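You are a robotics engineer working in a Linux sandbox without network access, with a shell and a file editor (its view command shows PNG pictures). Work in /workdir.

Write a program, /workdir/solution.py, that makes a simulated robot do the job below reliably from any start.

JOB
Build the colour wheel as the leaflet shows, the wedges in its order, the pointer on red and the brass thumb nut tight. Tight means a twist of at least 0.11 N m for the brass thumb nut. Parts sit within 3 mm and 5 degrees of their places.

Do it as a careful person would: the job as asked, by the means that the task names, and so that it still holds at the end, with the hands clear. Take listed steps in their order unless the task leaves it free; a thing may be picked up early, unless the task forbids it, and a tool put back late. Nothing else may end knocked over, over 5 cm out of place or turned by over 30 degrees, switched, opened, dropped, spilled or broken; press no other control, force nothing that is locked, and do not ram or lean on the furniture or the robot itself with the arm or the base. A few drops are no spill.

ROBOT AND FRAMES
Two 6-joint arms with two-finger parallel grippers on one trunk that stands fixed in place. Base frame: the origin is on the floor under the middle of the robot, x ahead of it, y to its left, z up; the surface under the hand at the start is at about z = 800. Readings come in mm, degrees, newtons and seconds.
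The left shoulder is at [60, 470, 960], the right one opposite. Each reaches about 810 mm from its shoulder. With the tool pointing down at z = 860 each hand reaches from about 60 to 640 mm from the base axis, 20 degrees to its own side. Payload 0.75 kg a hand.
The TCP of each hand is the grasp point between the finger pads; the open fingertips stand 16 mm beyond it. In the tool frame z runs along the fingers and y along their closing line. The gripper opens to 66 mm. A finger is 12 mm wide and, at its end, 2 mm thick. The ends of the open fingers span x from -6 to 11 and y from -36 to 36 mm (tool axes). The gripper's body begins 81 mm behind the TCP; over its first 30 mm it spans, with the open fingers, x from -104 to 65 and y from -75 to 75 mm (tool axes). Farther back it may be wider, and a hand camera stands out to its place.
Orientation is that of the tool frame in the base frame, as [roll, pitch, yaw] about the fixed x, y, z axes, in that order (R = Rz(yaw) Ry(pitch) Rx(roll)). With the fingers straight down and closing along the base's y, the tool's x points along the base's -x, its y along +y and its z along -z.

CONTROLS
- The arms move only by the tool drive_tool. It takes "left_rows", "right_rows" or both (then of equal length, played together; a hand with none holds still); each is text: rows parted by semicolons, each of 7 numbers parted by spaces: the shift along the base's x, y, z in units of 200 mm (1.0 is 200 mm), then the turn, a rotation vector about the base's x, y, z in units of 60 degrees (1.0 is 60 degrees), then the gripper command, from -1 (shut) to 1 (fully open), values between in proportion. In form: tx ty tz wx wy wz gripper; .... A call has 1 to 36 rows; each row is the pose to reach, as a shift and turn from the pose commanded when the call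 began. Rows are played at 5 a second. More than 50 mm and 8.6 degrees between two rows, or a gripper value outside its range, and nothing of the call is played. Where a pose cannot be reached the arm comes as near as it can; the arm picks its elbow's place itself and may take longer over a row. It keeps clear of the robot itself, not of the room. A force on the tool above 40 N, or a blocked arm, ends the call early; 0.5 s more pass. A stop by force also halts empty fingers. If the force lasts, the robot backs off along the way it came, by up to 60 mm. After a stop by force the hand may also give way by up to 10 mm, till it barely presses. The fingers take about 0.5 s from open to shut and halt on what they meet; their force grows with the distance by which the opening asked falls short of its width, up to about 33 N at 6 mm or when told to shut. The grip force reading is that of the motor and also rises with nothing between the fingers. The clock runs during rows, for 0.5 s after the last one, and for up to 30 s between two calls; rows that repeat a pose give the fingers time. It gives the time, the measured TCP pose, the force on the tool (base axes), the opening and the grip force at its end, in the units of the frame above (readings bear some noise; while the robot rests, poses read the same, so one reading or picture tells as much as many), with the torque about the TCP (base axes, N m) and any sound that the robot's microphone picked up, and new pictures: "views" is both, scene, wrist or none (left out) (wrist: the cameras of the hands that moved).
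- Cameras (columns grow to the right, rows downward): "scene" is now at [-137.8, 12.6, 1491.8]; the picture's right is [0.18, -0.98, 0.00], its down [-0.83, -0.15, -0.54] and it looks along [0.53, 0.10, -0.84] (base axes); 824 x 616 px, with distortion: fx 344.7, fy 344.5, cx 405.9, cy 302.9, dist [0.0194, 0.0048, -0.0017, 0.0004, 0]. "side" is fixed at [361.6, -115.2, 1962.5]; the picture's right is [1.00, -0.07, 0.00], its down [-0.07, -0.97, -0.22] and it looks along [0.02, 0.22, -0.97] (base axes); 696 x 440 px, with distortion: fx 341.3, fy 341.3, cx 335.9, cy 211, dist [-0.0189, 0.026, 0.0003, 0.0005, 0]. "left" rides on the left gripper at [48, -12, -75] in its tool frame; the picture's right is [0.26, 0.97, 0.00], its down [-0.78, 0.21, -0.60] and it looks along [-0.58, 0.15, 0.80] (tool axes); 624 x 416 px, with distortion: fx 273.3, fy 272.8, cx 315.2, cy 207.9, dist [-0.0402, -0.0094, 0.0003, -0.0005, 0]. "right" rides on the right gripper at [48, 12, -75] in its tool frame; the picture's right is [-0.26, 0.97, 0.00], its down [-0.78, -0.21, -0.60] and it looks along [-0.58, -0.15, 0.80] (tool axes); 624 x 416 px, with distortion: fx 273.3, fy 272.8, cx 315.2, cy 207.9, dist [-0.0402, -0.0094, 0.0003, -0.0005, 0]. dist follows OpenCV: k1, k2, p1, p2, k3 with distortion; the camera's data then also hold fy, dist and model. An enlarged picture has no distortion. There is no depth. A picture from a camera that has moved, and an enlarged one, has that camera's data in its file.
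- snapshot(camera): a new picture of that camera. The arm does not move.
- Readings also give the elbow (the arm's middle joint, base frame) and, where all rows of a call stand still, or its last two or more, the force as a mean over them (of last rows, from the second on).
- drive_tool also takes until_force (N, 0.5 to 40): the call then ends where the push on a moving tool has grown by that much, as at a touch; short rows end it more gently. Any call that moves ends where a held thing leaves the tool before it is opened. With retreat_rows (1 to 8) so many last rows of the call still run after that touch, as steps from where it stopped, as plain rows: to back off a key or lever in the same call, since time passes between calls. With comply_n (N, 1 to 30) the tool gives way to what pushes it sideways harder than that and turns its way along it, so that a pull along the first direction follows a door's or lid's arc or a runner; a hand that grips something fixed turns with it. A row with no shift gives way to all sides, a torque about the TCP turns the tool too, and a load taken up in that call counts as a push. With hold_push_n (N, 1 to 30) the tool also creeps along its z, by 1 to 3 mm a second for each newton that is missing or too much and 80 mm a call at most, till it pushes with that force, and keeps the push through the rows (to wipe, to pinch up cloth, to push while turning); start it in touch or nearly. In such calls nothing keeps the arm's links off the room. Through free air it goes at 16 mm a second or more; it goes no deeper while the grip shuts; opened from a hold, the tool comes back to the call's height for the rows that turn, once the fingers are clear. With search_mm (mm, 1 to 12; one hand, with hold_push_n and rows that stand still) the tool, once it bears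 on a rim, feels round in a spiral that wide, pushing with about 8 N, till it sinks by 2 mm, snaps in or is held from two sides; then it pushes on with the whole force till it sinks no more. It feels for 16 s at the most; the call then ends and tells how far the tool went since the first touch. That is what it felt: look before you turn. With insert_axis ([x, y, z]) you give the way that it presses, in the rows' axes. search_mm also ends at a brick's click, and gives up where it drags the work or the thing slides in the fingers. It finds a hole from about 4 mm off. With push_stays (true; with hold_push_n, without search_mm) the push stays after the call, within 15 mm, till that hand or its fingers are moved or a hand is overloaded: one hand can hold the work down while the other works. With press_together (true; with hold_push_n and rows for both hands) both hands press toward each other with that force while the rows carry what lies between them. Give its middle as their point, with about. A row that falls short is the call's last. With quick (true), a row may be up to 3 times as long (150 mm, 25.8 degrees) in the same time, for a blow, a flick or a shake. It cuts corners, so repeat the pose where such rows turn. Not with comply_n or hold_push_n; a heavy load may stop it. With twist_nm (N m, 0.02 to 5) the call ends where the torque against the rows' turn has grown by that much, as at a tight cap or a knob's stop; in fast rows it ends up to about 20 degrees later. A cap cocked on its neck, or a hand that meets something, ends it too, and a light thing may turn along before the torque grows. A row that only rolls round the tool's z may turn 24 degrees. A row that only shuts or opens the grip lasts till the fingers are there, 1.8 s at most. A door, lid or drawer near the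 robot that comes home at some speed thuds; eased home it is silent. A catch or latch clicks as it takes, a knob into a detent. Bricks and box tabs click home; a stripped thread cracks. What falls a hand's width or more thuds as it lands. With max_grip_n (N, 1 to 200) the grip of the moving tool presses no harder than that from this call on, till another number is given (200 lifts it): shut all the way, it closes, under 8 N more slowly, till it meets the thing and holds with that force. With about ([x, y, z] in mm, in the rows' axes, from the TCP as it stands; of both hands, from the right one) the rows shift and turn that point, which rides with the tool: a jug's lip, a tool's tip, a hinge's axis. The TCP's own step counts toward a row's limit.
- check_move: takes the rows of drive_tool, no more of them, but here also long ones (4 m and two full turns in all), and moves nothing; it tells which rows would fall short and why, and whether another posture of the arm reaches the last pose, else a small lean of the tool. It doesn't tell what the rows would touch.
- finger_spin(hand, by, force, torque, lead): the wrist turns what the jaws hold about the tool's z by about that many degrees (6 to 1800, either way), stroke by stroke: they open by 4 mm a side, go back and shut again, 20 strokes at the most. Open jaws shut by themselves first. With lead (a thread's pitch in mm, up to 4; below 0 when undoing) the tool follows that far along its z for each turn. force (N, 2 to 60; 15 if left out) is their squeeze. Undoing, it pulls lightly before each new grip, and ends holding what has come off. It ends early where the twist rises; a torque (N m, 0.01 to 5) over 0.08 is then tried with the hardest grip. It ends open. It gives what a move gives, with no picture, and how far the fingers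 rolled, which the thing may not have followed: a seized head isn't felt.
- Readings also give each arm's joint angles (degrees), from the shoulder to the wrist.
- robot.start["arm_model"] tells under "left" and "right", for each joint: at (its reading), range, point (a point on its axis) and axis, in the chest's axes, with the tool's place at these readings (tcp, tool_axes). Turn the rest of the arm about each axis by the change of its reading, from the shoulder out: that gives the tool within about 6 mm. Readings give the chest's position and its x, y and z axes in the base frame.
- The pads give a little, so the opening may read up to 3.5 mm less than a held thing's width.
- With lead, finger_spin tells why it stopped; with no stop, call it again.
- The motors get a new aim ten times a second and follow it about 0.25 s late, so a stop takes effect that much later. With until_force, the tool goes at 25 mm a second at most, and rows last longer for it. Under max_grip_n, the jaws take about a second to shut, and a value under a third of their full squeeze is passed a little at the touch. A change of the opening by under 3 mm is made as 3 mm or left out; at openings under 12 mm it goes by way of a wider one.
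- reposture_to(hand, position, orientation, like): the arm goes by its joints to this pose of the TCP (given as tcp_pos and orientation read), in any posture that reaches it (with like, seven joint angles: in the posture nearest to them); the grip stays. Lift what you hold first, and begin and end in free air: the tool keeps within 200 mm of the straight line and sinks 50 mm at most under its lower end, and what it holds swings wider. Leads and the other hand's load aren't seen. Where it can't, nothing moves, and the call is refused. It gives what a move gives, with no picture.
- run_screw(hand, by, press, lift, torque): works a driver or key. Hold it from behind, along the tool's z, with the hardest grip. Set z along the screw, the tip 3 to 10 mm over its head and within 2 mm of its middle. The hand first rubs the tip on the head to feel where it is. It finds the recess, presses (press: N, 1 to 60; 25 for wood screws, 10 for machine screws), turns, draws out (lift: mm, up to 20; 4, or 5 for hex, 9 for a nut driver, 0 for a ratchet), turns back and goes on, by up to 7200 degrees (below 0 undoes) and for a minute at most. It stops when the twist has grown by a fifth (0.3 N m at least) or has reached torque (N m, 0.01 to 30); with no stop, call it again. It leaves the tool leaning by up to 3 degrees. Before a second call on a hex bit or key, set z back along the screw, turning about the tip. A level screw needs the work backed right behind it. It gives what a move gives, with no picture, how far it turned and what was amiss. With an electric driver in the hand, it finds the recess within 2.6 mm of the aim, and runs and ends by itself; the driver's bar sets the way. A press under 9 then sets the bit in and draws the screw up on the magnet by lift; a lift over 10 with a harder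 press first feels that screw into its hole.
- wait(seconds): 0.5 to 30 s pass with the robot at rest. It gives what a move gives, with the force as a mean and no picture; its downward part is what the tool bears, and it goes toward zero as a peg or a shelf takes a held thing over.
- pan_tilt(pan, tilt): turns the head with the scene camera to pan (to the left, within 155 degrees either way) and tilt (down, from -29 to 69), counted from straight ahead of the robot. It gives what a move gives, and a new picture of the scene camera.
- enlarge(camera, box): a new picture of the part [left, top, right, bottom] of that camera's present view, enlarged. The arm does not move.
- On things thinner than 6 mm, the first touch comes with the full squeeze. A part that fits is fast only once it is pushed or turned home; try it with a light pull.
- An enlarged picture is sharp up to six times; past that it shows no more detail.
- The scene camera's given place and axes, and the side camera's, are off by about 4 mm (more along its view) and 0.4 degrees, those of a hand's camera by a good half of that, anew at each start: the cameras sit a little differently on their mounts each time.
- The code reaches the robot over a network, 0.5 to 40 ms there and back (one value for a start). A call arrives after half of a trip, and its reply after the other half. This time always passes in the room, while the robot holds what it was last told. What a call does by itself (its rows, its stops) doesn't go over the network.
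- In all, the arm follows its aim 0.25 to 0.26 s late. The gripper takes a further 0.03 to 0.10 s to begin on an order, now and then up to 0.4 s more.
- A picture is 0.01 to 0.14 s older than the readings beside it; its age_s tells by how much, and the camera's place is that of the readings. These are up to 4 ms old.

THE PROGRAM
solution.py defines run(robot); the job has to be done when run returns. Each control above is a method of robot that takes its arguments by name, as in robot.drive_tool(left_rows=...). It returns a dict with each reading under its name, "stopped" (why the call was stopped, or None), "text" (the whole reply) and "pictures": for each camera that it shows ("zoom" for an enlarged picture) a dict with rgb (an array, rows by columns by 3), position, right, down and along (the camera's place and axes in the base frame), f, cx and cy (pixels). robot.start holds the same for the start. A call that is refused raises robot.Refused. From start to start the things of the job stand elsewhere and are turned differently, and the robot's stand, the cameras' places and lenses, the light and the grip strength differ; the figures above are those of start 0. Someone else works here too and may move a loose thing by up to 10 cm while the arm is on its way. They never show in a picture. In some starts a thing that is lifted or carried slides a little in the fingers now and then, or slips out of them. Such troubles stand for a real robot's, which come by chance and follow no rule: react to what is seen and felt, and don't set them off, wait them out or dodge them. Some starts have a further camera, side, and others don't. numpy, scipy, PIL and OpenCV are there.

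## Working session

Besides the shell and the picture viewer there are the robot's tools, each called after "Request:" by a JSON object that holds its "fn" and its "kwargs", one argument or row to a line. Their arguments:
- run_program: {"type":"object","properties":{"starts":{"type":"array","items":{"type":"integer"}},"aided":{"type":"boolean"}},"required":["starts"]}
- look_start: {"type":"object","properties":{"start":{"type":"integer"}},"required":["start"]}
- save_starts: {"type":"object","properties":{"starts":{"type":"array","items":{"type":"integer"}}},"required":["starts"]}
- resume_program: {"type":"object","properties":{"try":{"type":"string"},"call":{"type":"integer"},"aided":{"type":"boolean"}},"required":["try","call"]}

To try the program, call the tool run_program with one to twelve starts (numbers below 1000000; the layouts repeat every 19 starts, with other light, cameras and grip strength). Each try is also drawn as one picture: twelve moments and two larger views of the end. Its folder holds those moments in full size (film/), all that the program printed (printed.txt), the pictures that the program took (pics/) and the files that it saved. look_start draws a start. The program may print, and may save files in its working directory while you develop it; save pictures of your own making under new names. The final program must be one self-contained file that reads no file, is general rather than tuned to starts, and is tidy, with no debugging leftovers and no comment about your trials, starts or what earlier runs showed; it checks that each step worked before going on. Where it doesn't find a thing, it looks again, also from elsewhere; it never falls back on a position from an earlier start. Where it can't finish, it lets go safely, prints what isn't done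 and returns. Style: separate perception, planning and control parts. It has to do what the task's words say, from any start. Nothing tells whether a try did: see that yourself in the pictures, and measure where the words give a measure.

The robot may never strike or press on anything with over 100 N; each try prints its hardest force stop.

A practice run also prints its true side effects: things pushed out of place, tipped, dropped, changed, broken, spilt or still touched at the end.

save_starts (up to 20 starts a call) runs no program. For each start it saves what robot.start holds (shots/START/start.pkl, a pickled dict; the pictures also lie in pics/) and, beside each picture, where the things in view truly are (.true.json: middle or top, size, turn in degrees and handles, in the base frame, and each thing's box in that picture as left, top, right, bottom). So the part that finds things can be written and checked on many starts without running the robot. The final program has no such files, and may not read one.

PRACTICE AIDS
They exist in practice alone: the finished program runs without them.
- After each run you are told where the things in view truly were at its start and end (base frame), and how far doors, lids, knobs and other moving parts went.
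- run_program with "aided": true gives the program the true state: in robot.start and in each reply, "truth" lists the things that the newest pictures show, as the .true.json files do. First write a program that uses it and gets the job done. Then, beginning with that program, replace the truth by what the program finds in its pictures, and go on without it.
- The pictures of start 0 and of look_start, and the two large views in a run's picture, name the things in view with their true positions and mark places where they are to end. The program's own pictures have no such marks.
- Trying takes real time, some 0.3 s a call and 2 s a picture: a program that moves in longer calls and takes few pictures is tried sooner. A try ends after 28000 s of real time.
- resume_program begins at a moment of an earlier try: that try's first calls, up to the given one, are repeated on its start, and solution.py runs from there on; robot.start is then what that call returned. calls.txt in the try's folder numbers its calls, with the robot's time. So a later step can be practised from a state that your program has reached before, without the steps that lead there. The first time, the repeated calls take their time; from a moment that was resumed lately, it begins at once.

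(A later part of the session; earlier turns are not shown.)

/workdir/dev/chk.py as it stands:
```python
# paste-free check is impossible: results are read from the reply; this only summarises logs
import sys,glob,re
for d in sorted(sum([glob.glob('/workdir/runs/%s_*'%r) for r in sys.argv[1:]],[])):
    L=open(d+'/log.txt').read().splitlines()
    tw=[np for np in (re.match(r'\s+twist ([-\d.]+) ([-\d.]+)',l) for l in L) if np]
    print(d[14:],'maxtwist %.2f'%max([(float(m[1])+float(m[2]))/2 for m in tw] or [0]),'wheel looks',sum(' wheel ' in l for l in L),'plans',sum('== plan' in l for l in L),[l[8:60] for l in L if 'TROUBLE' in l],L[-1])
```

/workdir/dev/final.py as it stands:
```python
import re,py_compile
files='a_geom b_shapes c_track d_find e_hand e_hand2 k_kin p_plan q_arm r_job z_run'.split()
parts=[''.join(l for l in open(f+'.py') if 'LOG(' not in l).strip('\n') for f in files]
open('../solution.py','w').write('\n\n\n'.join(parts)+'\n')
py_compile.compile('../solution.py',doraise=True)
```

Request:
{"fn": "run_program", "kwargs": {
  "starts": [128,129,130,131,132,133,134,135,136,137,138,139]
}}

```text
start 128: the program ran to its end; ended at 829 s after 455 calls; force stops 0; side effects: none; picture: runs/035_start128/film.png
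truly, at the start (base frame, mm): colour wheel base middle [416.0, -30.0, 843.0], turned -90.0 degrees; red wedge middle [532.0, -201.0, 820.0], turned 0.0 degrees; orange wedge middle [331.0, 168.0, 820.0], turned -14.0 degrees; yellow wedge middle [468.0, 230.0, 820.0], turned -10.0 degrees; green wedge middle [472.0, -442.0, 818.0], turned -108.0 degrees; teal wedge middle [468.0, 125.0, 820.0], turned 0.0 degrees; blue wedge middle [316.0, -183.0, 820.0], turned 69.0 degrees; purple wedge middle [379.0, 255.0, 820.0], turned 95.0 degrees; pink wedge middle [324.0, -374.0, 820.0], turned 51.0 degrees; grey hub middle [433.0, 376.0, 822.0], turned 143.0 degrees; white pointer middle [509.0, -315.0, 814.0], turned 141.0 degrees; brass thumb nut middle [519.0, 312.0, 817.0], turned -137.0 degrees; colour wheel work board middle [416.0, -30.0, 804.0], turned -90.0 degrees
truly, at the end (base frame, mm): colour wheel base middle [414.0, -35.0, 843.0], turned -93.0 degrees; red wedge middle [480.0, -38.0, 835.0], turned -4.0 degrees; orange wedge middle [458.0, -85.0, 835.0], turned -48.0 degrees; yellow wedge middle [410.0, -102.0, 835.0], turned -93.0 degrees; green wedge middle [364.0, -79.0, 835.0], turned -139.0 degrees; teal wedge middle [347.0, -31.0, 835.0], turned 176.0 degrees; blue wedge middle [369.0, 15.0, 835.0], turned 131.0 degrees; purple wedge middle [418.0, 32.0, 835.0], turned 87.0 degrees; pink wedge middle [464.0, 10.0, 835.0], turned 42.0 degrees; grey hub middle [414.0, -35.0, 838.0], turned 19.0 degrees; white pointer middle [430.0, -35.0, 857.0], turned -93.0 degrees; brass thumb nut middle [414.0, -35.0, 871.0], turned -4.0 degrees
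undone []

start 129: the program ran to its end; ended at 887 s after 485 calls; force stops 0; side effects: none; picture: runs/035_start129/film.png
truly, at the start (base frame, mm): colour wheel base middle [466.0, -80.0, 843.0], turned -90.0 degrees; red wedge middle [545.0, -367.0, 820.0], turned 84.0 degrees; orange wedge middle [421.0, 75.0, 820.0], turned -180.0 degrees; yellow wedge middle [493.0, 223.0, 820.0], turned 2.0 degrees; green wedge middle [406.0, -334.0, 820.0], turned -175.0 degrees; teal wedge middle [585.0, 151.0, 819.0], turned -161.0 degrees; blue wedge middle [421.0, -484.0, 819.0], turned -10.0 degrees; purple wedge middle [495.0, 323.0, 820.0], turned 104.0 degrees; pink wedge middle [488.0, -273.0, 820.0], turned -55.0 degrees; grey hub middle [585.0, 306.0, 822.0], turned 104.0 degrees; white pointer middle [545.0, -506.0, 809.0], turned -115.0 degrees; brass thumb nut middle [499.0, 114.0, 817.0], turned 58.0 degrees; colour wheel work board middle [466.0, -80.0, 804.0], turned -90.0 degrees
truly, at the end (base frame, mm): colour wheel base middle [462.0, -86.0, 843.0], turned -93.0 degrees; red wedge middle [529.0, -89.0, 835.0], turned -3.0 degrees; orange wedge middle [507.0, -135.0, 835.0], turned -48.0 degrees; yellow wedge middle [459.0, -152.0, 835.0], turned -93.0 degrees; green wedge middle [413.0, -131.0, 835.0], turned -138.0 degrees; teal wedge middle [396.0, -83.0, 835.0], turned 177.0 degrees; blue wedge middle [417.0, -36.0, 835.0], turned 132.0 degrees; purple wedge middle [465.0, -20.0, 835.0], turned 88.0 degrees; pink wedge middle [511.0, -41.0, 835.0], turned 42.0 degrees; grey hub middle [462.0, -86.0, 838.0], turned 40.0 degrees; white pointer middle [478.0, -87.0, 857.0], turned -92.0 degrees; brass thumb nut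 middle [462.0, -86.0, 871.0], turned 40.0 degrees
undone []

start 130: the program ran to its end; ended at 893 s after 511 calls; force stops 0; side effects: none; picture: runs/035_start130/film.png
truly, at the start (base frame, mm): colour wheel base middle [466.0, 20.0, 843.0], turned -90.0 degrees; red wedge middle [471.0, -390.0, 818.0], turned 76.0 degrees; orange wedge middle [421.0, 175.0, 820.0], turned 180.0 degrees; yellow wedge middle [552.0, 276.0, 820.0], turned 18.0 degrees; green wedge middle [421.0, -130.0, 820.0], turned 170.0 degrees; teal wedge middle [495.0, 193.0, 820.0], turned 81.0 degrees; blue wedge middle [382.0, -296.0, 820.0], turned 146.0 degrees; purple wedge middle [380.0, 265.0, 820.0], turned 13.0 degrees; pink wedge middle [516.0, -128.0, 820.0], turned 170.0 degrees; grey hub middle [471.0, 380.0, 823.0], turned -110.0 degrees; white pointer middle [547.0, -401.0, 811.0], turned -170.0 degrees; brass thumb nut middle [389.0, 366.0, 817.0], turned -8.0 degrees; colour wheel work board middle [466.0, 20.0, 804.0], turned -90.0 degrees
truly, at the end (base frame, mm): colour wheel base middle [445.0, 44.0, 843.0], turned -88.0 degrees; red wedge middle [511.0, 46.0, 835.0], turned 2.0 degrees; orange wedge middle [494.0, -2.0, 835.0], turned -43.0 degrees; yellow wedge middle [448.0, -23.0, 835.0], turned -88.0 degrees; green wedge middle [400.0, -5.0, 835.0], turned -133.0 degrees; teal wedge middle [379.0, 41.0, 835.0], turned -178.0 degrees; blue wedge middle [396.0, 90.0, 835.0], turned 137.0 degrees; purple wedge middle [442.0, 111.0, 835.0], turned 92.0 degrees; pink wedge middle [490.0, 92.0, 835.0], turned 47.0 degrees; grey hub middle [445.0, 44.0, 838.0], turned 163.0 degrees; white pointer middle [461.0, 45.0, 857.0],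 turned -87.0 degrees; brass thumb nut middle [445.0, 44.0, 871.0], turned 27.0 degrees
undone []

start 131: the program ran to its end; ended at 872 s after 518 calls; force stops 0; side effects: none; picture: runs/035_start131/film.png
truly, at the start (base frame, mm): colour wheel base middle [316.0, -30.0, 843.0], turned -90.0 degrees; red wedge middle [383.0, -440.0, 817.0], turned 93.0 degrees; orange wedge middle [271.0, 125.0, 820.0], turned -180.0 degrees; yellow wedge middle [374.0, 156.0, 820.0], turned -160.0 degrees; green wedge middle [389.0, -312.0, 820.0], turned 65.0 degrees; teal wedge middle [442.0, 315.0, 819.0], turned -86.0 degrees; blue wedge middle [242.0, -355.0, 820.0], turned 42.0 degrees; purple wedge middle [271.0, 230.0, 820.0], turned -10.0 degrees; pink wedge middle [303.0, -217.0, 820.0], turned 105.0 degrees; grey hub middle [235.0, 388.0, 819.0], turned 91.0 degrees; white pointer middle [354.0, -375.0, 814.0], turned -90.0 degrees; brass thumb nut middle [314.0, 350.0, 817.0], turned 28.0 degrees; colour wheel work board middle [316.0, -30.0, 804.0], turned -90.0 degrees
truly, at the end (base frame, mm): colour wheel base middle [304.0, -24.0, 843.0], turned -98.0 degrees; red wedge middle [371.0, -33.0, 835.0], turned -8.0 degrees; orange wedge middle [346.0, -77.0, 835.0], turned -53.0 degrees; yellow wedge middle [296.0, -90.0, 835.0], turned -98.0 degrees; green wedge middle [252.0, -65.0, 835.0], turned -142.0 degrees; teal wedge middle [239.0, -16.0, 835.0], turned 172.0 degrees; blue wedge middle [264.0, 30.0, 835.0], turned 127.0 degrees; purple wedge middle [313.0, 43.0, 835.0], turned 82.0 degrees; pink wedge middle [358.0, 17.0, 835.0], turned 37.0 degrees; grey hub middle [305.0, -24.0, 838.0], turned -62.0 degrees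; white pointer middle [321.0, -26.0, 857.0], turned -97.0 degrees; brass thumb nut middle [304.0, -24.0, 871.0], turned 36.0 degrees
undone []

start 132: the program ran to its end; ended at 846 s after 493 calls; force stops 0; side effects: none; picture: runs/035_start132/film.png
truly, at the start (base frame, mm): colour wheel base middle [366.0, 70.0, 843.0], turned -90.0 degrees; red wedge middle [495.0, -148.0, 818.0], turned -140.0 degrees; orange wedge middle [321.0, 225.0, 820.0], turned 180.0 degrees; yellow wedge middle [492.0, 471.0, 819.0], turned -17.0 degrees; green wedge middle [279.0, -272.0, 820.0], turned -15.0 degrees; teal wedge middle [458.0, 244.0, 820.0], turned -115.0 degrees; blue wedge middle [365.0, -183.0, 820.0], turned -159.0 degrees; purple wedge middle [272.0, 322.0, 820.0], turned -32.0 degrees; pink wedge middle [317.0, -90.0, 820.0], turned -55.0 degrees; grey hub middle [474.0, 339.0, 823.0], turned 53.0 degrees; white pointer middle [457.0, -288.0, 814.0], turned -136.0 degrees; brass thumb nut middle [312.0, 460.0, 817.0], turned 3.0 degrees; colour wheel work board middle [366.0, 70.0, 804.0], turned -90.0 degrees
truly, at the end (base frame, mm): colour wheel base middle [359.0, 76.0, 843.0], turned -96.0 degrees; red wedge middle [425.0, 70.0, 835.0], turned -6.0 degrees; orange wedge middle [401.0, 25.0, 835.0], turned -51.0 degrees; yellow wedge middle [352.0, 10.0, 835.0], turned -96.0 degrees; green wedge middle [307.0, 34.0, 835.0], turned -141.0 degrees; teal wedge middle [293.0, 83.0, 835.0], turned 174.0 degrees; blue wedge middle [316.0, 128.0, 835.0], turned 130.0 degrees; purple wedge middle [365.0, 143.0, 835.0], turned 84.0 degrees; pink wedge middle [410.0, 118.0, 835.0], turned 39.0 degrees; grey hub middle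 [359.0, 77.0, 838.0], turned 108.0 degrees; white pointer middle [374.0, 75.0, 857.0], turned -94.0 degrees; brass thumb nut middle [359.0, 76.0, 871.0], turned -125.0 degrees
The purple wedge does not sit in its place.
undone []

start 133: the program ran to its end; ended at 786 s after 442 calls; force stops 0; side effects: none; picture: runs/035_start133/film.png
truly, at the start (base frame, mm): colour wheel base middle [407.0, 76.0, 843.0], turned -90.0 degrees; red wedge middle [498.0, -176.0, 820.0], turned -82.0 degrees; orange wedge middle [362.0, 232.0, 820.0], turned 180.0 degrees; yellow wedge middle [316.0, 469.0, 820.0], turned 45.0 degrees; green wedge middle [361.0, -73.0, 820.0], turned 170.0 degrees; teal wedge middle [501.0, 341.0, 820.0], turned 18.0 degrees; blue wedge middle [400.0, -336.0, 818.0], turned -177.0 degrees; purple wedge middle [380.0, 364.0, 820.0], turned -25.0 degrees; pink wedge middle [513.0, -98.0, 820.0], turned -110.0 degrees; grey hub middle [468.0, 249.0, 823.0], turned -62.0 degrees; white pointer middle [359.0, -240.0, 814.0], turned 106.0 degrees; brass thumb nut middle [528.0, 435.0, 812.0], turned -152.0 degrees; colour wheel work board middle [407.0, 76.0, 804.0], turned -90.0 degrees
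truly, at the end (base frame, mm): colour wheel base middle [392.0, 86.0, 843.0], turned -99.0 degrees; red wedge middle [458.0, 76.0, 835.0], turned -9.0 degrees; orange wedge middle [432.0, 32.0, 835.0], turned -54.0 degrees; yellow wedge middle [383.0, 20.0, 835.0], turned -99.0 degrees; green wedge middle [339.0, 47.0, 835.0], turned -144.0 degrees; teal wedge middle [327.0, 97.0, 835.0], turned 171.0 degrees; blue wedge middle [354.0, 141.0, 835.0], turned 126.0 degrees; purple wedge middle [404.0, 152.0, 835.0], turned 81.0 degrees; pink wedge middle [448.0, 125.0, 835.0], turned 36.0 degrees; grey hub middle [393.0, 86.0, 838.0], turned -87.0 degrees; white pointer middle [409.0, 84.0, 857.0], turned -99.0 degrees; brass thumb nut middle [392.0, 86.0, 871.0], turned -175.0 degrees
undone []

start 134: the program ran to its end; ended at 1174 s after 631 calls; force stops 0; side effects: none; picture: runs/035_start134/film.png
truly, at the start (base frame, mm): colour wheel base middle [516.0, -130.0, 843.0], turned -90.0 degrees; red wedge middle [590.0, -386.0, 820.0], turned 45.0 degrees; orange wedge middle [424.0, 38.0, 820.0], turned 87.0 degrees; yellow wedge middle [641.0, 124.0, 821.0], turned 107.0 degrees; green wedge middle [481.0, -295.0, 820.0], turned -15.0 degrees; teal wedge middle [576.0, 48.0, 820.0], turned -87.0 degrees; blue wedge middle [434.0, -401.0, 820.0], turned -142.0 degrees; purple wedge middle [508.0, 239.0, 820.0], turned 51.0 degrees; pink wedge middle [584.0, -287.0, 820.0], turned 15.0 degrees; grey hub middle [420.0, 212.0, 823.0], turned -179.0 degrees; white pointer middle [561.0, -540.0, 810.0], turned -104.0 degrees; brass thumb nut middle [638.0, 203.0, 812.0], turned -66.0 degrees; colour wheel work board middle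 [516.0, -130.0, 804.0], turned -90.0 degrees
truly, at the end (base frame, mm): colour wheel base middle [516.0, -131.0, 843.0], turned -93.0 degrees; red wedge middle [583.0, -135.0, 835.0], turned -3.0 degrees; orange wedge middle [561.0, -180.0, 835.0], turned -48.0 degrees; yellow wedge middle [513.0, -198.0, 835.0], turned -93.0 degrees; green wedge middle [467.0, -176.0, 835.0], turned -138.0 degrees; teal wedge middle [449.0, -127.0, 835.0], turned 178.0 degrees; blue wedge middle [471.0, -81.0, 835.0], turned 132.0 degrees; purple wedge middle [519.0, -64.0, 835.0], turned 87.0 degrees; pink wedge middle [565.0, -86.0, 835.0], turned 42.0 degrees; grey hub middle [516.0, -130.0, 838.0], turned -170.0 degrees; white pointer middle [532.0, -132.0, 857.0], turned -95.0 degrees; brass thumb nut middle [516.0, -131.0, 871.0], turned -49.0 degrees
Trying again: the yellow wedge is no longer where it was
The green wedge does not sit in its place.
Trying again: the left arm stopped early: stopped in row 7 (left hand): the held thing left the tool; the commanded pose is now the measured one
The teal wedge has slipped from the fingers.
Trying again: the pink wedge is not held so that it reaches its place
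Trying again: the right arm stopped early: stopped in row 7 (right hand): the held thing left the tool; the commanded pose is now the measured one
The nut has slipped from the fingers.
undone []

start 135: the program ran to its end; ended at 875 s after 493 calls; force stops 0; side effects: none; picture: runs/035_start135/film.png
truly, at the start (base frame, mm): colour wheel base middle [416.0, -80.0, 843.0], turned -90.0 degrees; red wedge middle [439.0, -281.0, 820.0], turned 81.0 degrees; orange wedge middle [442.0, 187.0, 820.0], turned -108.0 degrees; yellow wedge middle [529.0, 343.0, 816.0], turned -140.0 degrees; green wedge middle [320.0, -223.0, 820.0], turned 71.0 degrees; teal wedge middle [512.0, 72.0, 820.0], turned -3.0 degrees; blue wedge middle [331.0, -449.0, 820.0], turned -53.0 degrees; purple wedge middle [332.0, 201.0, 820.0], turned 105.0 degrees; pink wedge middle [548.0, -337.0, 821.0], turned 179.0 degrees; grey hub middle [436.0, 301.0, 823.0], turned 96.0 degrees; white pointer middle [522.0, -489.0, 813.0], turned -158.0 degrees; brass thumb nut middle [359.0, 125.0, 817.0], turned -40.0 degrees; colour wheel work board middle [416.0, -80.0, 804.0], turned -90.0 degrees
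truly, at the end (base frame, mm): colour wheel base middle [415.0, -84.0, 843.0], turned -93.0 degrees; red wedge middle [482.0, -87.0, 835.0], turned -3.0 degrees; orange wedge middle [460.0, -134.0, 835.0], turned -48.0 degrees; yellow wedge middle [412.0, -151.0, 835.0], turned -93.0 degrees; green wedge middle [366.0, -129.0, 835.0], turned -138.0 degrees; teal wedge middle [349.0, -80.0, 835.0], turned 177.0 degrees; blue wedge middle [371.0, -35.0, 835.0], turned 132.0 degrees; purple wedge middle [419.0, -18.0, 835.0], turned 87.0 degrees; pink wedge middle [465.0, -40.0, 835.0], turned 42.0 degrees; grey hub middle [415.0, -85.0, 838.0], turned -88.0 degrees; white pointer middle [431.0, -85.0, 857.0], turned -91.0 degrees; brass thumb nut middle [415.0, -84.0, 871.0], turned -14.0 degrees
Trying again: the purple wedge did not go into its pocket
undone []

start 136: the program ran to its end; ended at 857 s after 469 calls; force stops 0; side effects: none; picture: runs/035_start136/film.png
truly, at the start (base frame, mm): colour wheel base middle [402.0, -78.0, 843.0], turned -89.0 degrees; red wedge middle [432.0, -377.0, 820.0], turned -172.0 degrees; orange wedge middle [477.0, 83.0, 821.0], turned 33.0 degrees; yellow wedge middle [342.0, 84.0, 820.0], turned 65.0 degrees; green wedge middle [298.0, -241.0, 820.0], turned 87.0 degrees; teal wedge middle [296.0, 193.0, 820.0], turned -18.0 degrees; blue wedge middle [275.0, -432.0, 820.0], turned 68.0 degrees; purple wedge middle [484.0, 285.0, 819.0], turned 2.0 degrees; pink wedge middle [429.0, -250.0, 820.0], turned 93.0 degrees; grey hub middle [394.0, 334.0, 820.0], turned -126.0 degrees; white pointer middle [385.0, -464.0, 814.0], turned -75.0 degrees; brass thumb nut middle [386.0, 250.0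, 817.0], turned 175.0 degrees; colour wheel work board middle [366.0, -80.0, 804.0], turned -90.0 degrees
truly, at the end (base frame, mm): colour wheel base middle [397.0, -79.0, 843.0], turned -92.0 degrees; red wedge middle [464.0, -81.0, 835.0], turned -2.0 degrees; orange wedge middle [443.0, -128.0, 835.0], turned -48.0 degrees; yellow wedge middle [395.0, -145.0, 835.0], turned -92.0 degrees; green wedge middle [348.0, -124.0, 835.0], turned -137.0 degrees; teal wedge middle [330.0, -76.0, 835.0], turned 178.0 degrees; blue wedge middle [351.0, -29.0, 835.0], turned 133.0 degrees; purple wedge middle [399.0, -12.0, 835.0], turned 88.0 degrees; pink wedge middle [446.0, -33.0, 835.0], turned 43.0 degrees; grey hub middle [397.0, -78.0, 838.0], turned 98.0 degrees; white pointer middle [413.0, -79.0, 857.0], turned -92.0 degrees; brass thumb nut middle [397.0, -79.0, 871.0], turned 126.0 degrees
Trying again: the purple wedge did not go into its pocket
undone []

start 137: the program ran to its end; ended at 1192 s after 658 calls; force stops 0; side effects: none; picture: runs/035_start137/film.png
truly, at the start (base frame, mm): colour wheel base middle [516.0, -30.0, 843.0], turned -90.0 degrees; red wedge middle [540.0, -448.0, 816.0], turned 34.0 degrees; orange wedge middle [437.0, 134.0, 820.0], turned -78.0 degrees; yellow wedge middle [639.0, 118.0, 821.0], turned 87.0 degrees; green wedge middle [471.0, -180.0, 820.0], turned 170.0 degrees; teal wedge middle [539.0, 129.0, 820.0], turned 0.0 degrees; blue wedge middle [421.0, -358.0, 820.0], turned 37.0 degrees; purple wedge middle [471.0, 230.0, 820.0], turned -10.0 degrees; pink wedge middle [566.0, -178.0, 820.0], turned 170.0 degrees; grey hub middle [625.0, 358.0, 823.0], turned 41.0 degrees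; white pointer middle [629.0, -339.0, 814.0], turned 164.0 degrees; brass thumb nut middle [641.0, 266.0, 812.0], turned -64.0 degrees; colour wheel work board middle [516.0, -30.0, 804.0], turned -90.0 degrees
truly, at the end (base frame, mm): colour wheel base middle [519.0, -41.0, 843.0], turned -107.0 degrees; red wedge middle [583.0, -61.0, 835.0], turned -17.0 degrees; orange wedge middle [551.0, -100.0, 835.0], turned -62.0 degrees; yellow wedge middle [500.0, -105.0, 835.0], turned -107.0 degrees; green wedge middle [461.0, -73.0, 835.0], turned -151.0 degrees; teal wedge middle [455.0, -23.0, 835.0], turned 164.0 degrees; blue wedge middle [487.0, 17.0, 835.0], turned 119.0 degrees; purple wedge middle [538.0, 22.0, 835.0], turned 74.0 degrees; pink wedge middle [578.0, -10.0, 835.0], turned 28.0 degrees; grey hub middle [520.0, -42.0, 838.0], turned 69.0 degrees; white pointer middle [534.0, -46.0, 857.0], turned -105.0 degrees; brass thumb nut middle [519.0, -41.0, 871.0], turned -64.0 degrees
Trying again: the fingers missed the pointer
undone []

start 138: the program ran to its end; ended at 895 s after 497 calls; force stops 0; side effects: none; picture: runs/035_start138/film.png
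truly, at the start (base frame, mm): colour wheel base middle [466.0, 70.0, 843.0], turned -90.0 degrees; red wedge middle [516.0, -175.0, 820.0], turned 0.0 degrees; orange wedge middle [450.0, 393.0, 820.0], turned 149.0 degrees; yellow wedge middle [433.0, 301.0, 820.0], turned -87.0 degrees; green wedge middle [421.0, -80.0, 820.0], turned 170.0 degrees; teal wedge middle [573.0, 216.0, 820.0], turned 115.0 degrees; blue wedge middle [379.0, -185.0, 820.0], turned 44.0 degrees; purple wedge middle [368.0, 417.0, 820.0], turned 172.0 degrees; pink wedge middle [574.0, -78.0, 820.0], turned 118.0 degrees; grey hub middle [540.0, 326.0, 823.0], turned 43.0 degrees; white pointer middle [520.0, -336.0, 812.0], turned -87.0 degrees; brass thumb nut middle [360.0, 288.0, 817.0], turned 72.0 degrees; colour wheel work board middle [466.0, 70.0, 804.0], turned -90.0 degrees
truly, at the end (base frame, mm): colour wheel base middle [469.0, 129.0, 843.0], turned -90.0 degrees; red wedge middle [535.0, 129.0, 835.0], turned 0.0 degrees; orange wedge middle [516.0, 81.0, 835.0], turned -45.0 degrees; yellow wedge middle [469.0, 62.0, 835.0], turned -91.0 degrees; green wedge middle [421.0, 81.0, 835.0], turned -135.0 degrees; teal wedge middle [402.0, 129.0, 835.0], turned 180.0 degrees; blue wedge middle [421.0, 176.0, 835.0], turned 135.0 degrees; purple wedge middle [469.0, 196.0, 835.0], turned 89.0 degrees; pink wedge middle [516.0, 176.0, 835.0], turned 45.0 degrees; grey hub middle [469.0, 129.0, 838.0], turned 88.0 degrees; white pointer middle [485.0, 128.0, 857.0], turned -92.0 degrees; brass thumb nut middle [469.0, 129.0, 871.0], turned 74.0 degrees
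Trying again: the base is not where it was
undone []

start 139: the program ran to its end; ended at 762 s after 428 calls; force stops 0; side effects: none; picture: runs/035_start139/film.png
truly, at the start (base frame, mm): colour wheel base middle [366.0, 20.0, 843.0], turned -90.0 degrees; red wedge middle [334.0, -206.0, 820.0], turned -90.0 degrees; orange wedge middle [283.0, 168.0, 820.0], turned -100.0 degrees; yellow wedge middle [354.0, 302.0, 820.0], turned -8.0 degrees; green wedge middle [289.0, -130.0, 820.0], turned 166.0 degrees; teal wedge middle [418.0, 175.0, 820.0], turned 0.0 degrees; blue wedge middle [302.0, -307.0, 820.0], turned -5.0 degrees; purple wedge middle [274.0, 308.0, 820.0], turned -18.0 degrees; pink wedge middle [416.0, -128.0, 820.0], turned 170.0 degrees; grey hub middle [439.0, 411.0, 823.0], turned -25.0 degrees; white pointer middle [446.0, -237.0, 814.0], turned 28.0 degrees; brass thumb nut middle [327.0, 405.0, 817.0], turned 81.0 degrees; colour wheel work board middle [366.0, 20.0, 804.0], turned -90.0 degrees
truly, at the end (base frame, mm): colour wheel base middle [358.0, 27.0, 843.0], turned -95.0 degrees; red wedge middle [424.0, 22.0, 835.0], turned -5.0 degrees; orange wedge middle [401.0, -23.0, 835.0], turned -50.0 degrees; yellow wedge middle [352.0, -39.0, 835.0], turned -95.0 degrees; green wedge middle [307.0, -16.0, 835.0], turned -140.0 degrees; teal wedge middle [291.0, 33.0, 835.0], turned 175.0 degrees; blue wedge middle [315.0, 78.0, 835.0], turned 130.0 degrees; purple wedge middle [363.0, 95.0, 835.0], turned 85.0 degrees; pink wedge middle [408.0, 71.0, 835.0], turned 40.0 degrees; grey hub middle [358.0, 27.0, 838.0], turned 165.0 degrees; white pointer middle [374.0, 26.0, 857.0], turned -95.0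 degrees; brass thumb nut middle [358.0, 27.0, 871.0], turned 2.0 degrees
undone []
```

```bash
cd /workdir/dev; for s in 128 129 130 131 132 133 134 135 136 137 138 139; do echo "== $s"; python3 chk.py 035_start$s | cut -c1-200 | tail -n 6; done; grep -n -e wheel -e TROUBLE -e CHECKPOINT ../runs/035_start138/log.txt | cut -c1-150 | head -60
```

```text
== 128
== 129
== 130
== 131
== 132
== 133
== 134
== 135
== 136
== 137
== 138
== 139
1:CHECKPOINT 0 get_ready t 0.0 cpu 1
2:1 wheel 0.98 503 [464.6  71.7 819.4] yaw 0.2
6:TROUBLE the base is not where it was 
7:CHECKPOINT 12 recover t 22.2 cpu 2
8:CHECKPOINT 14 get_ready t 25.7 cpu 2
9:3 wheel 0.09 44 [492.5  70.6 824.8] yaw -0.2
10:4 wheel 1.00 532 [478.1 128.1 818.7] yaw 3.6
16:7 wheel 1.00 532 [477.4 127.8 819.3] yaw 3.6
29:CHECKPOINT 39 <lambda> t 67.7 cpu 11
37:CHECKPOINT 50 place t 90.9 cpu 12
39:CHECKPOINT 56 <lambda> t 109.5 cpu 12
46:CHECKPOINT 67 place t 133.1 cpu 13
59:CHECKPOINT 80 <lambda> t 154.7 cpu 13
69:CHECKPOINT 89 place t 166.4 cpu 14
82:CHECKPOINT 102 <lambda> t 190.0 cpu 15
91:CHECKPOINT 111 place t 202.8 cpu 16
104:CHECKPOINT 125 <lambda> t 225.3 cpu 16
112:CHECKPOINT 136 place t 247.3 cpu 17
114:CHECKPOINT 141 <lambda> t 257.2 cpu 17
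121:CHECKPOINT 151 place t 277.8 cpu 18
134:CHECKPOINT 163 <lambda> t 296.1 cpu 18
141:CHECKPOINT 171 place t 309.9 cpu 19
154:CHECKPOINT 184 <lambda> t 331.1 cpu 20
161:CHECKPOINT 194 place t 351.0 cpu 21
163:CHECKPOINT 199 <lambda> t 361.4 cpu 21
170:CHECKPOINT 209 place t 382.2 cpu 22
183:CHECKPOINT 223 <lambda> t 409.2 cpu 23
190:CHECKPOINT 232 place t 426.7 cpu 24
203:CHECKPOINT 244 <lambda> t 447.4 cpu 24
210:CHECKPOINT 254 place t 467.1 cpu 25
212:CHECKPOINT 259 <lambda> t 477.8 cpu 25
219:CHECKPOINT 271 place t 500.7 cpu 26
232:CHECKPOINT 283 inspect t 523.1 cpu 27
233:92 wheel 0.66 430 [476.8 128.8 818.9] yaw 3.9
242:CHECKPOINT 286 draw_near t 528.5 cpu 28
243:CHECKPOINT 286 <lambda> t 528.5 cpu 28
250:CHECKPOINT 295 place t 546.2 cpu 29
266:CHECKPOINT 310 <lambda> t 569.2 cpu 31
273:CHECKPOINT 321 place t 593.5 cpu 33
275:CHECKPOINT 327 <lambda> t 615.1 cpu 34
282:CHECKPOINT 338 place t 640.7 cpu 36
284:CHECKPOINT 343 <lambda> t 654.8 cpu 37
291:CHECKPOINT 352 place t 666.4 cpu 38
304:CHECKPOINT 365 <lambda> t 686.8 cpu 40
311:CHECKPOINT 374 place t 705.6 cpu 42
320:CHECKPOINT 388 tighten t 729.5 cpu 44
365:CHECKPOINT 491 inspect t 884.0 cpu 54
366:149 wheel 0.63 492 [467.8 130.4 818.5] yaw 0.2
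367:150 wheel 0.63 494 [467.9 130.4 818.4] yaw 0.2
368:151 wheel 0.64 499 [468.  130.4 818.4] yaw 0.2
```

```bash
cd /workdir/dev; grep -n -e wheel -e TROUBLE -e CHECKPOINT -e twist ../runs/035_start137/log.txt | cut -c1-150 | tail -40
```

```text
227:CHECKPOINT 307 <lambda> t 589.3 cpu 28
234:CHECKPOINT 315 place t 600.3 cpu 29
247:CHECKPOINT 331 inspect t 625.6 cpu 30
248:95 wheel 0.66 437 [517.8 -26.9 820.4] yaw -1.5
249:96 wheel 0.65 433 [517.8 -27.  820.3] yaw -1.4
250:97 wheel 0.67 446 [517.8 -27.  820.3] yaw -1.5
259:CHECKPOINT 337 draw_near t 632.5 cpu 35
264:108 wheel 0.71 437 [492.3 -55.9 823.2] yaw -17.1
269:111 wheel 0.70 470 [490.9 -55.7 823.5] yaw -13.3
274:114 wheel 0.77 522 [492.6 -56.1 822.9] yaw -9.9
275:CHECKPOINT 383 inspect t 733.1 cpu 44
276:115 wheel 0.77 525 [492.6 -56.1 823. ] yaw -9.9
285:CHECKPOINT 385 <lambda> t 733.1 cpu 45
293:CHECKPOINT 396 place t 754.8 cpu 46
310:CHECKPOINT 415 <lambda> t 790.2 cpu 48
316:TROUBLE the fingers missed the pointer 
317:CHECKPOINT 426 recover t 816.1 cpu 50
318:136 wheel 0.77 555 [493.8 -57.4 822.6] yaw -9.9
322:137 wheel 0.76 553 [494.2 -57.3 822.3] yaw -9.8
332:CHECKPOINT 437 <lambda> t 825.7 cpu 58
339:CHECKPOINT 448 place t 852.0 cpu 59
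353:CHECKPOINT 464 <lambda> t 881.7 cpu 64
360:CHECKPOINT 476 place t 909.5 cpu 65
362:CHECKPOINT 481 <lambda> t 921.7 cpu 66
369:CHECKPOINT 493 place t 947.6 cpu 68
379:CHECKPOINT 514 tighten t 978.7 cpu 70
420:   twist 0.214 0.185 lag 0.78 Fz 1.4 gap 26.9 [494.2 -72.9 888. ]
421:   twist 0.202 0.193 lag 1.02 Fz 2.2 gap 26.8 [494.4 -72.7 888. ]
422:   twist 0.181 0.128 lag 0.38 Fz 6.0 gap 26.6 [494.6 -72.5 887.8]
423:   twist 0.157 0.129 lag 0.57 Fz 6.3 gap 26.5 [494.7 -72.5 887.7]
424:   twist 0.129 0.135 lag 0.44 Fz 8.2 gap 26.4 [495.  -72.3 887.6]
425:   twist 0.158 0.190 lag 0.60 Fz 13.8 gap 26.3 [495.3 -72.  887.6]
426:   twist 0.193 0.219 lag 0.80 Fz 9.1 gap 26.3 [495.4 -72.1 887.6]
427:   twist 0.269 0.228 lag 1.02 Fz 2.9 gap 26.3 [495.4 -72.2 887.6]
428:   twist 0.213 0.182 lag 0.95 Fz 6.2 gap 26.3 [495.5 -72.4 887.5]
429:   twist 0.280 0.245 lag 1.02 Fz 7.9 gap 26.3 [495.5 -72.6 887.2]
433:CHECKPOINT 652 inspect t 1179.7 cpu 80
434:185 wheel 0.64 498 [521.8 -37.1 818.2] yaw -16.6
435:186 wheel 0.64 496 [522.  -37.1 818. ] yaw -16.6
436:187 wheel 0.64 494 [521.8 -37.1 818.2] yaw -16.6
```

```bash
cd /workdir/dev; cat chk.py; python3 chk.py 035 | cut -c1-220; for s in 128 129 130 131 132 133 134 135 136 137 138 139; do echo "== $s $(grep twist ../runs/035_start$s/log.txt | awk '{printf "%.2f ",($2+$3)/2}')"; done; grep -l Traceback ../runs/035_*/log.txt; grep -h SOUND ../runs/035_*/log.txt | head -20
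```

```text
# paste-free check is impossible: results are read from the reply; this only summarises logs
import sys,glob,re
for d in sorted(sum([glob.glob('/workdir/runs/%s_*'%r) for r in sys.argv[1:]],[])):
    L=open(d+'/log.txt').read().splitlines()
    tw=[np for np in (re.match(r'\s+twist ([-\d.]+) ([-\d.]+)',l) for l in L) if np]
    print(d[14:],'maxtwist %.2f'%max([(float(m[1])+float(m[2]))/2 for m in tw] or [0]),'wheel looks',sum(' wheel ' in l for l in L),'plans',sum('== plan' in l for l in L),[l[8:60] for l in L if 'TROUBLE' in l],L[-1])
035_start128 maxtwist 0.33 wheel looks 6 plans 29 [] END undone [] cpu 51
035_start129 maxtwist 0.44 wheel looks 8 plans 32 [] END undone [] cpu 61
035_start130 maxtwist 0.34 wheel looks 9 plans 26 [] END undone [] cpu 60
035_start131 maxtwist 0.32 wheel looks 10 plans 22 [] END undone [] cpu 66
035_start132 maxtwist 0.34 wheel looks 9 plans 28 [] END undone [] cpu 57
035_start133 maxtwist 0.30 wheel looks 9 plans 26 [] END undone [] cpu 59
035_start134 maxtwist 0.41 wheel looks 13 plans 45 ['the yellow wedge is no longer where it was ', 'the left arm stopped early: stopped in row 7 (left h', 'the pink wedge is not held so that it reaches its pl', 'the righ
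035_start135 maxtwist 0.35 wheel looks 7 plans 29 ['the purple wedge did not go into its pocket '] END undone [] cpu 61
035_start136 maxtwist 0.33 wheel looks 6 plans 29 ['the purple wedge did not go into its pocket '] END undone [] cpu 56
035_start137 maxtwist 0.26 wheel looks 14 plans 37 ['the fingers missed the pointer '] END undone [] cpu 86
035_start138 maxtwist 0.28 wheel looks 8 plans 34 ['the base is not where it was '] END undone [] cpu 61
035_start139 maxtwist 0.45 wheel looks 7 plans 24 [] END undone [] cpu 51
== 128 0.24 0.33 
== 129 0.24 0.20 0.44 
== 130 0.22 0.14 0.10 0.02 0.11 0.25 0.34 
== 131 0.06 0.16 0.18 0.19 0.23 0.24 0.23 0.32 0.23 0.32 
== 132 0.14 0.10 0.10 0.23 0.34 
== 133 0.13 0.19 0.19 0.30 
== 134 0.41 
== 135 0.14 0.23 0.35 
== 136 0.09 0.20 0.20 0.21 0.33 
== 137 0.20 0.20 0.15 0.14 0.13 0.17 0.21 0.25 0.20 0.26 
== 138 0.02 0.09 0.21 0.28 
== 139 0.19 0.21 0.45 
```

```bash
cd /workdir/dev && python3 final.py && cp ../solution.py old/final_v27.py && cd .. && wc -l solution.py && grep -n -i -E "LOG|debug|open\(|pickle|imwrite|truth|trial|start [0-9]" solution.py; awk 'length>110' solution.py | head; python3 -m pyflakes solution.py 2>&1 | head; md5sum solution.py
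```

```text
2362 solution.py
431:        red, green, blue = cv2.split(np.log(self.image + 25.0))
827:    bright = np.log(view.image.max(axis=2) + 25.0)
python3.13: No module named pyflakes
e7281ef414289b0a94be085c35b3e20b  solution.py
```

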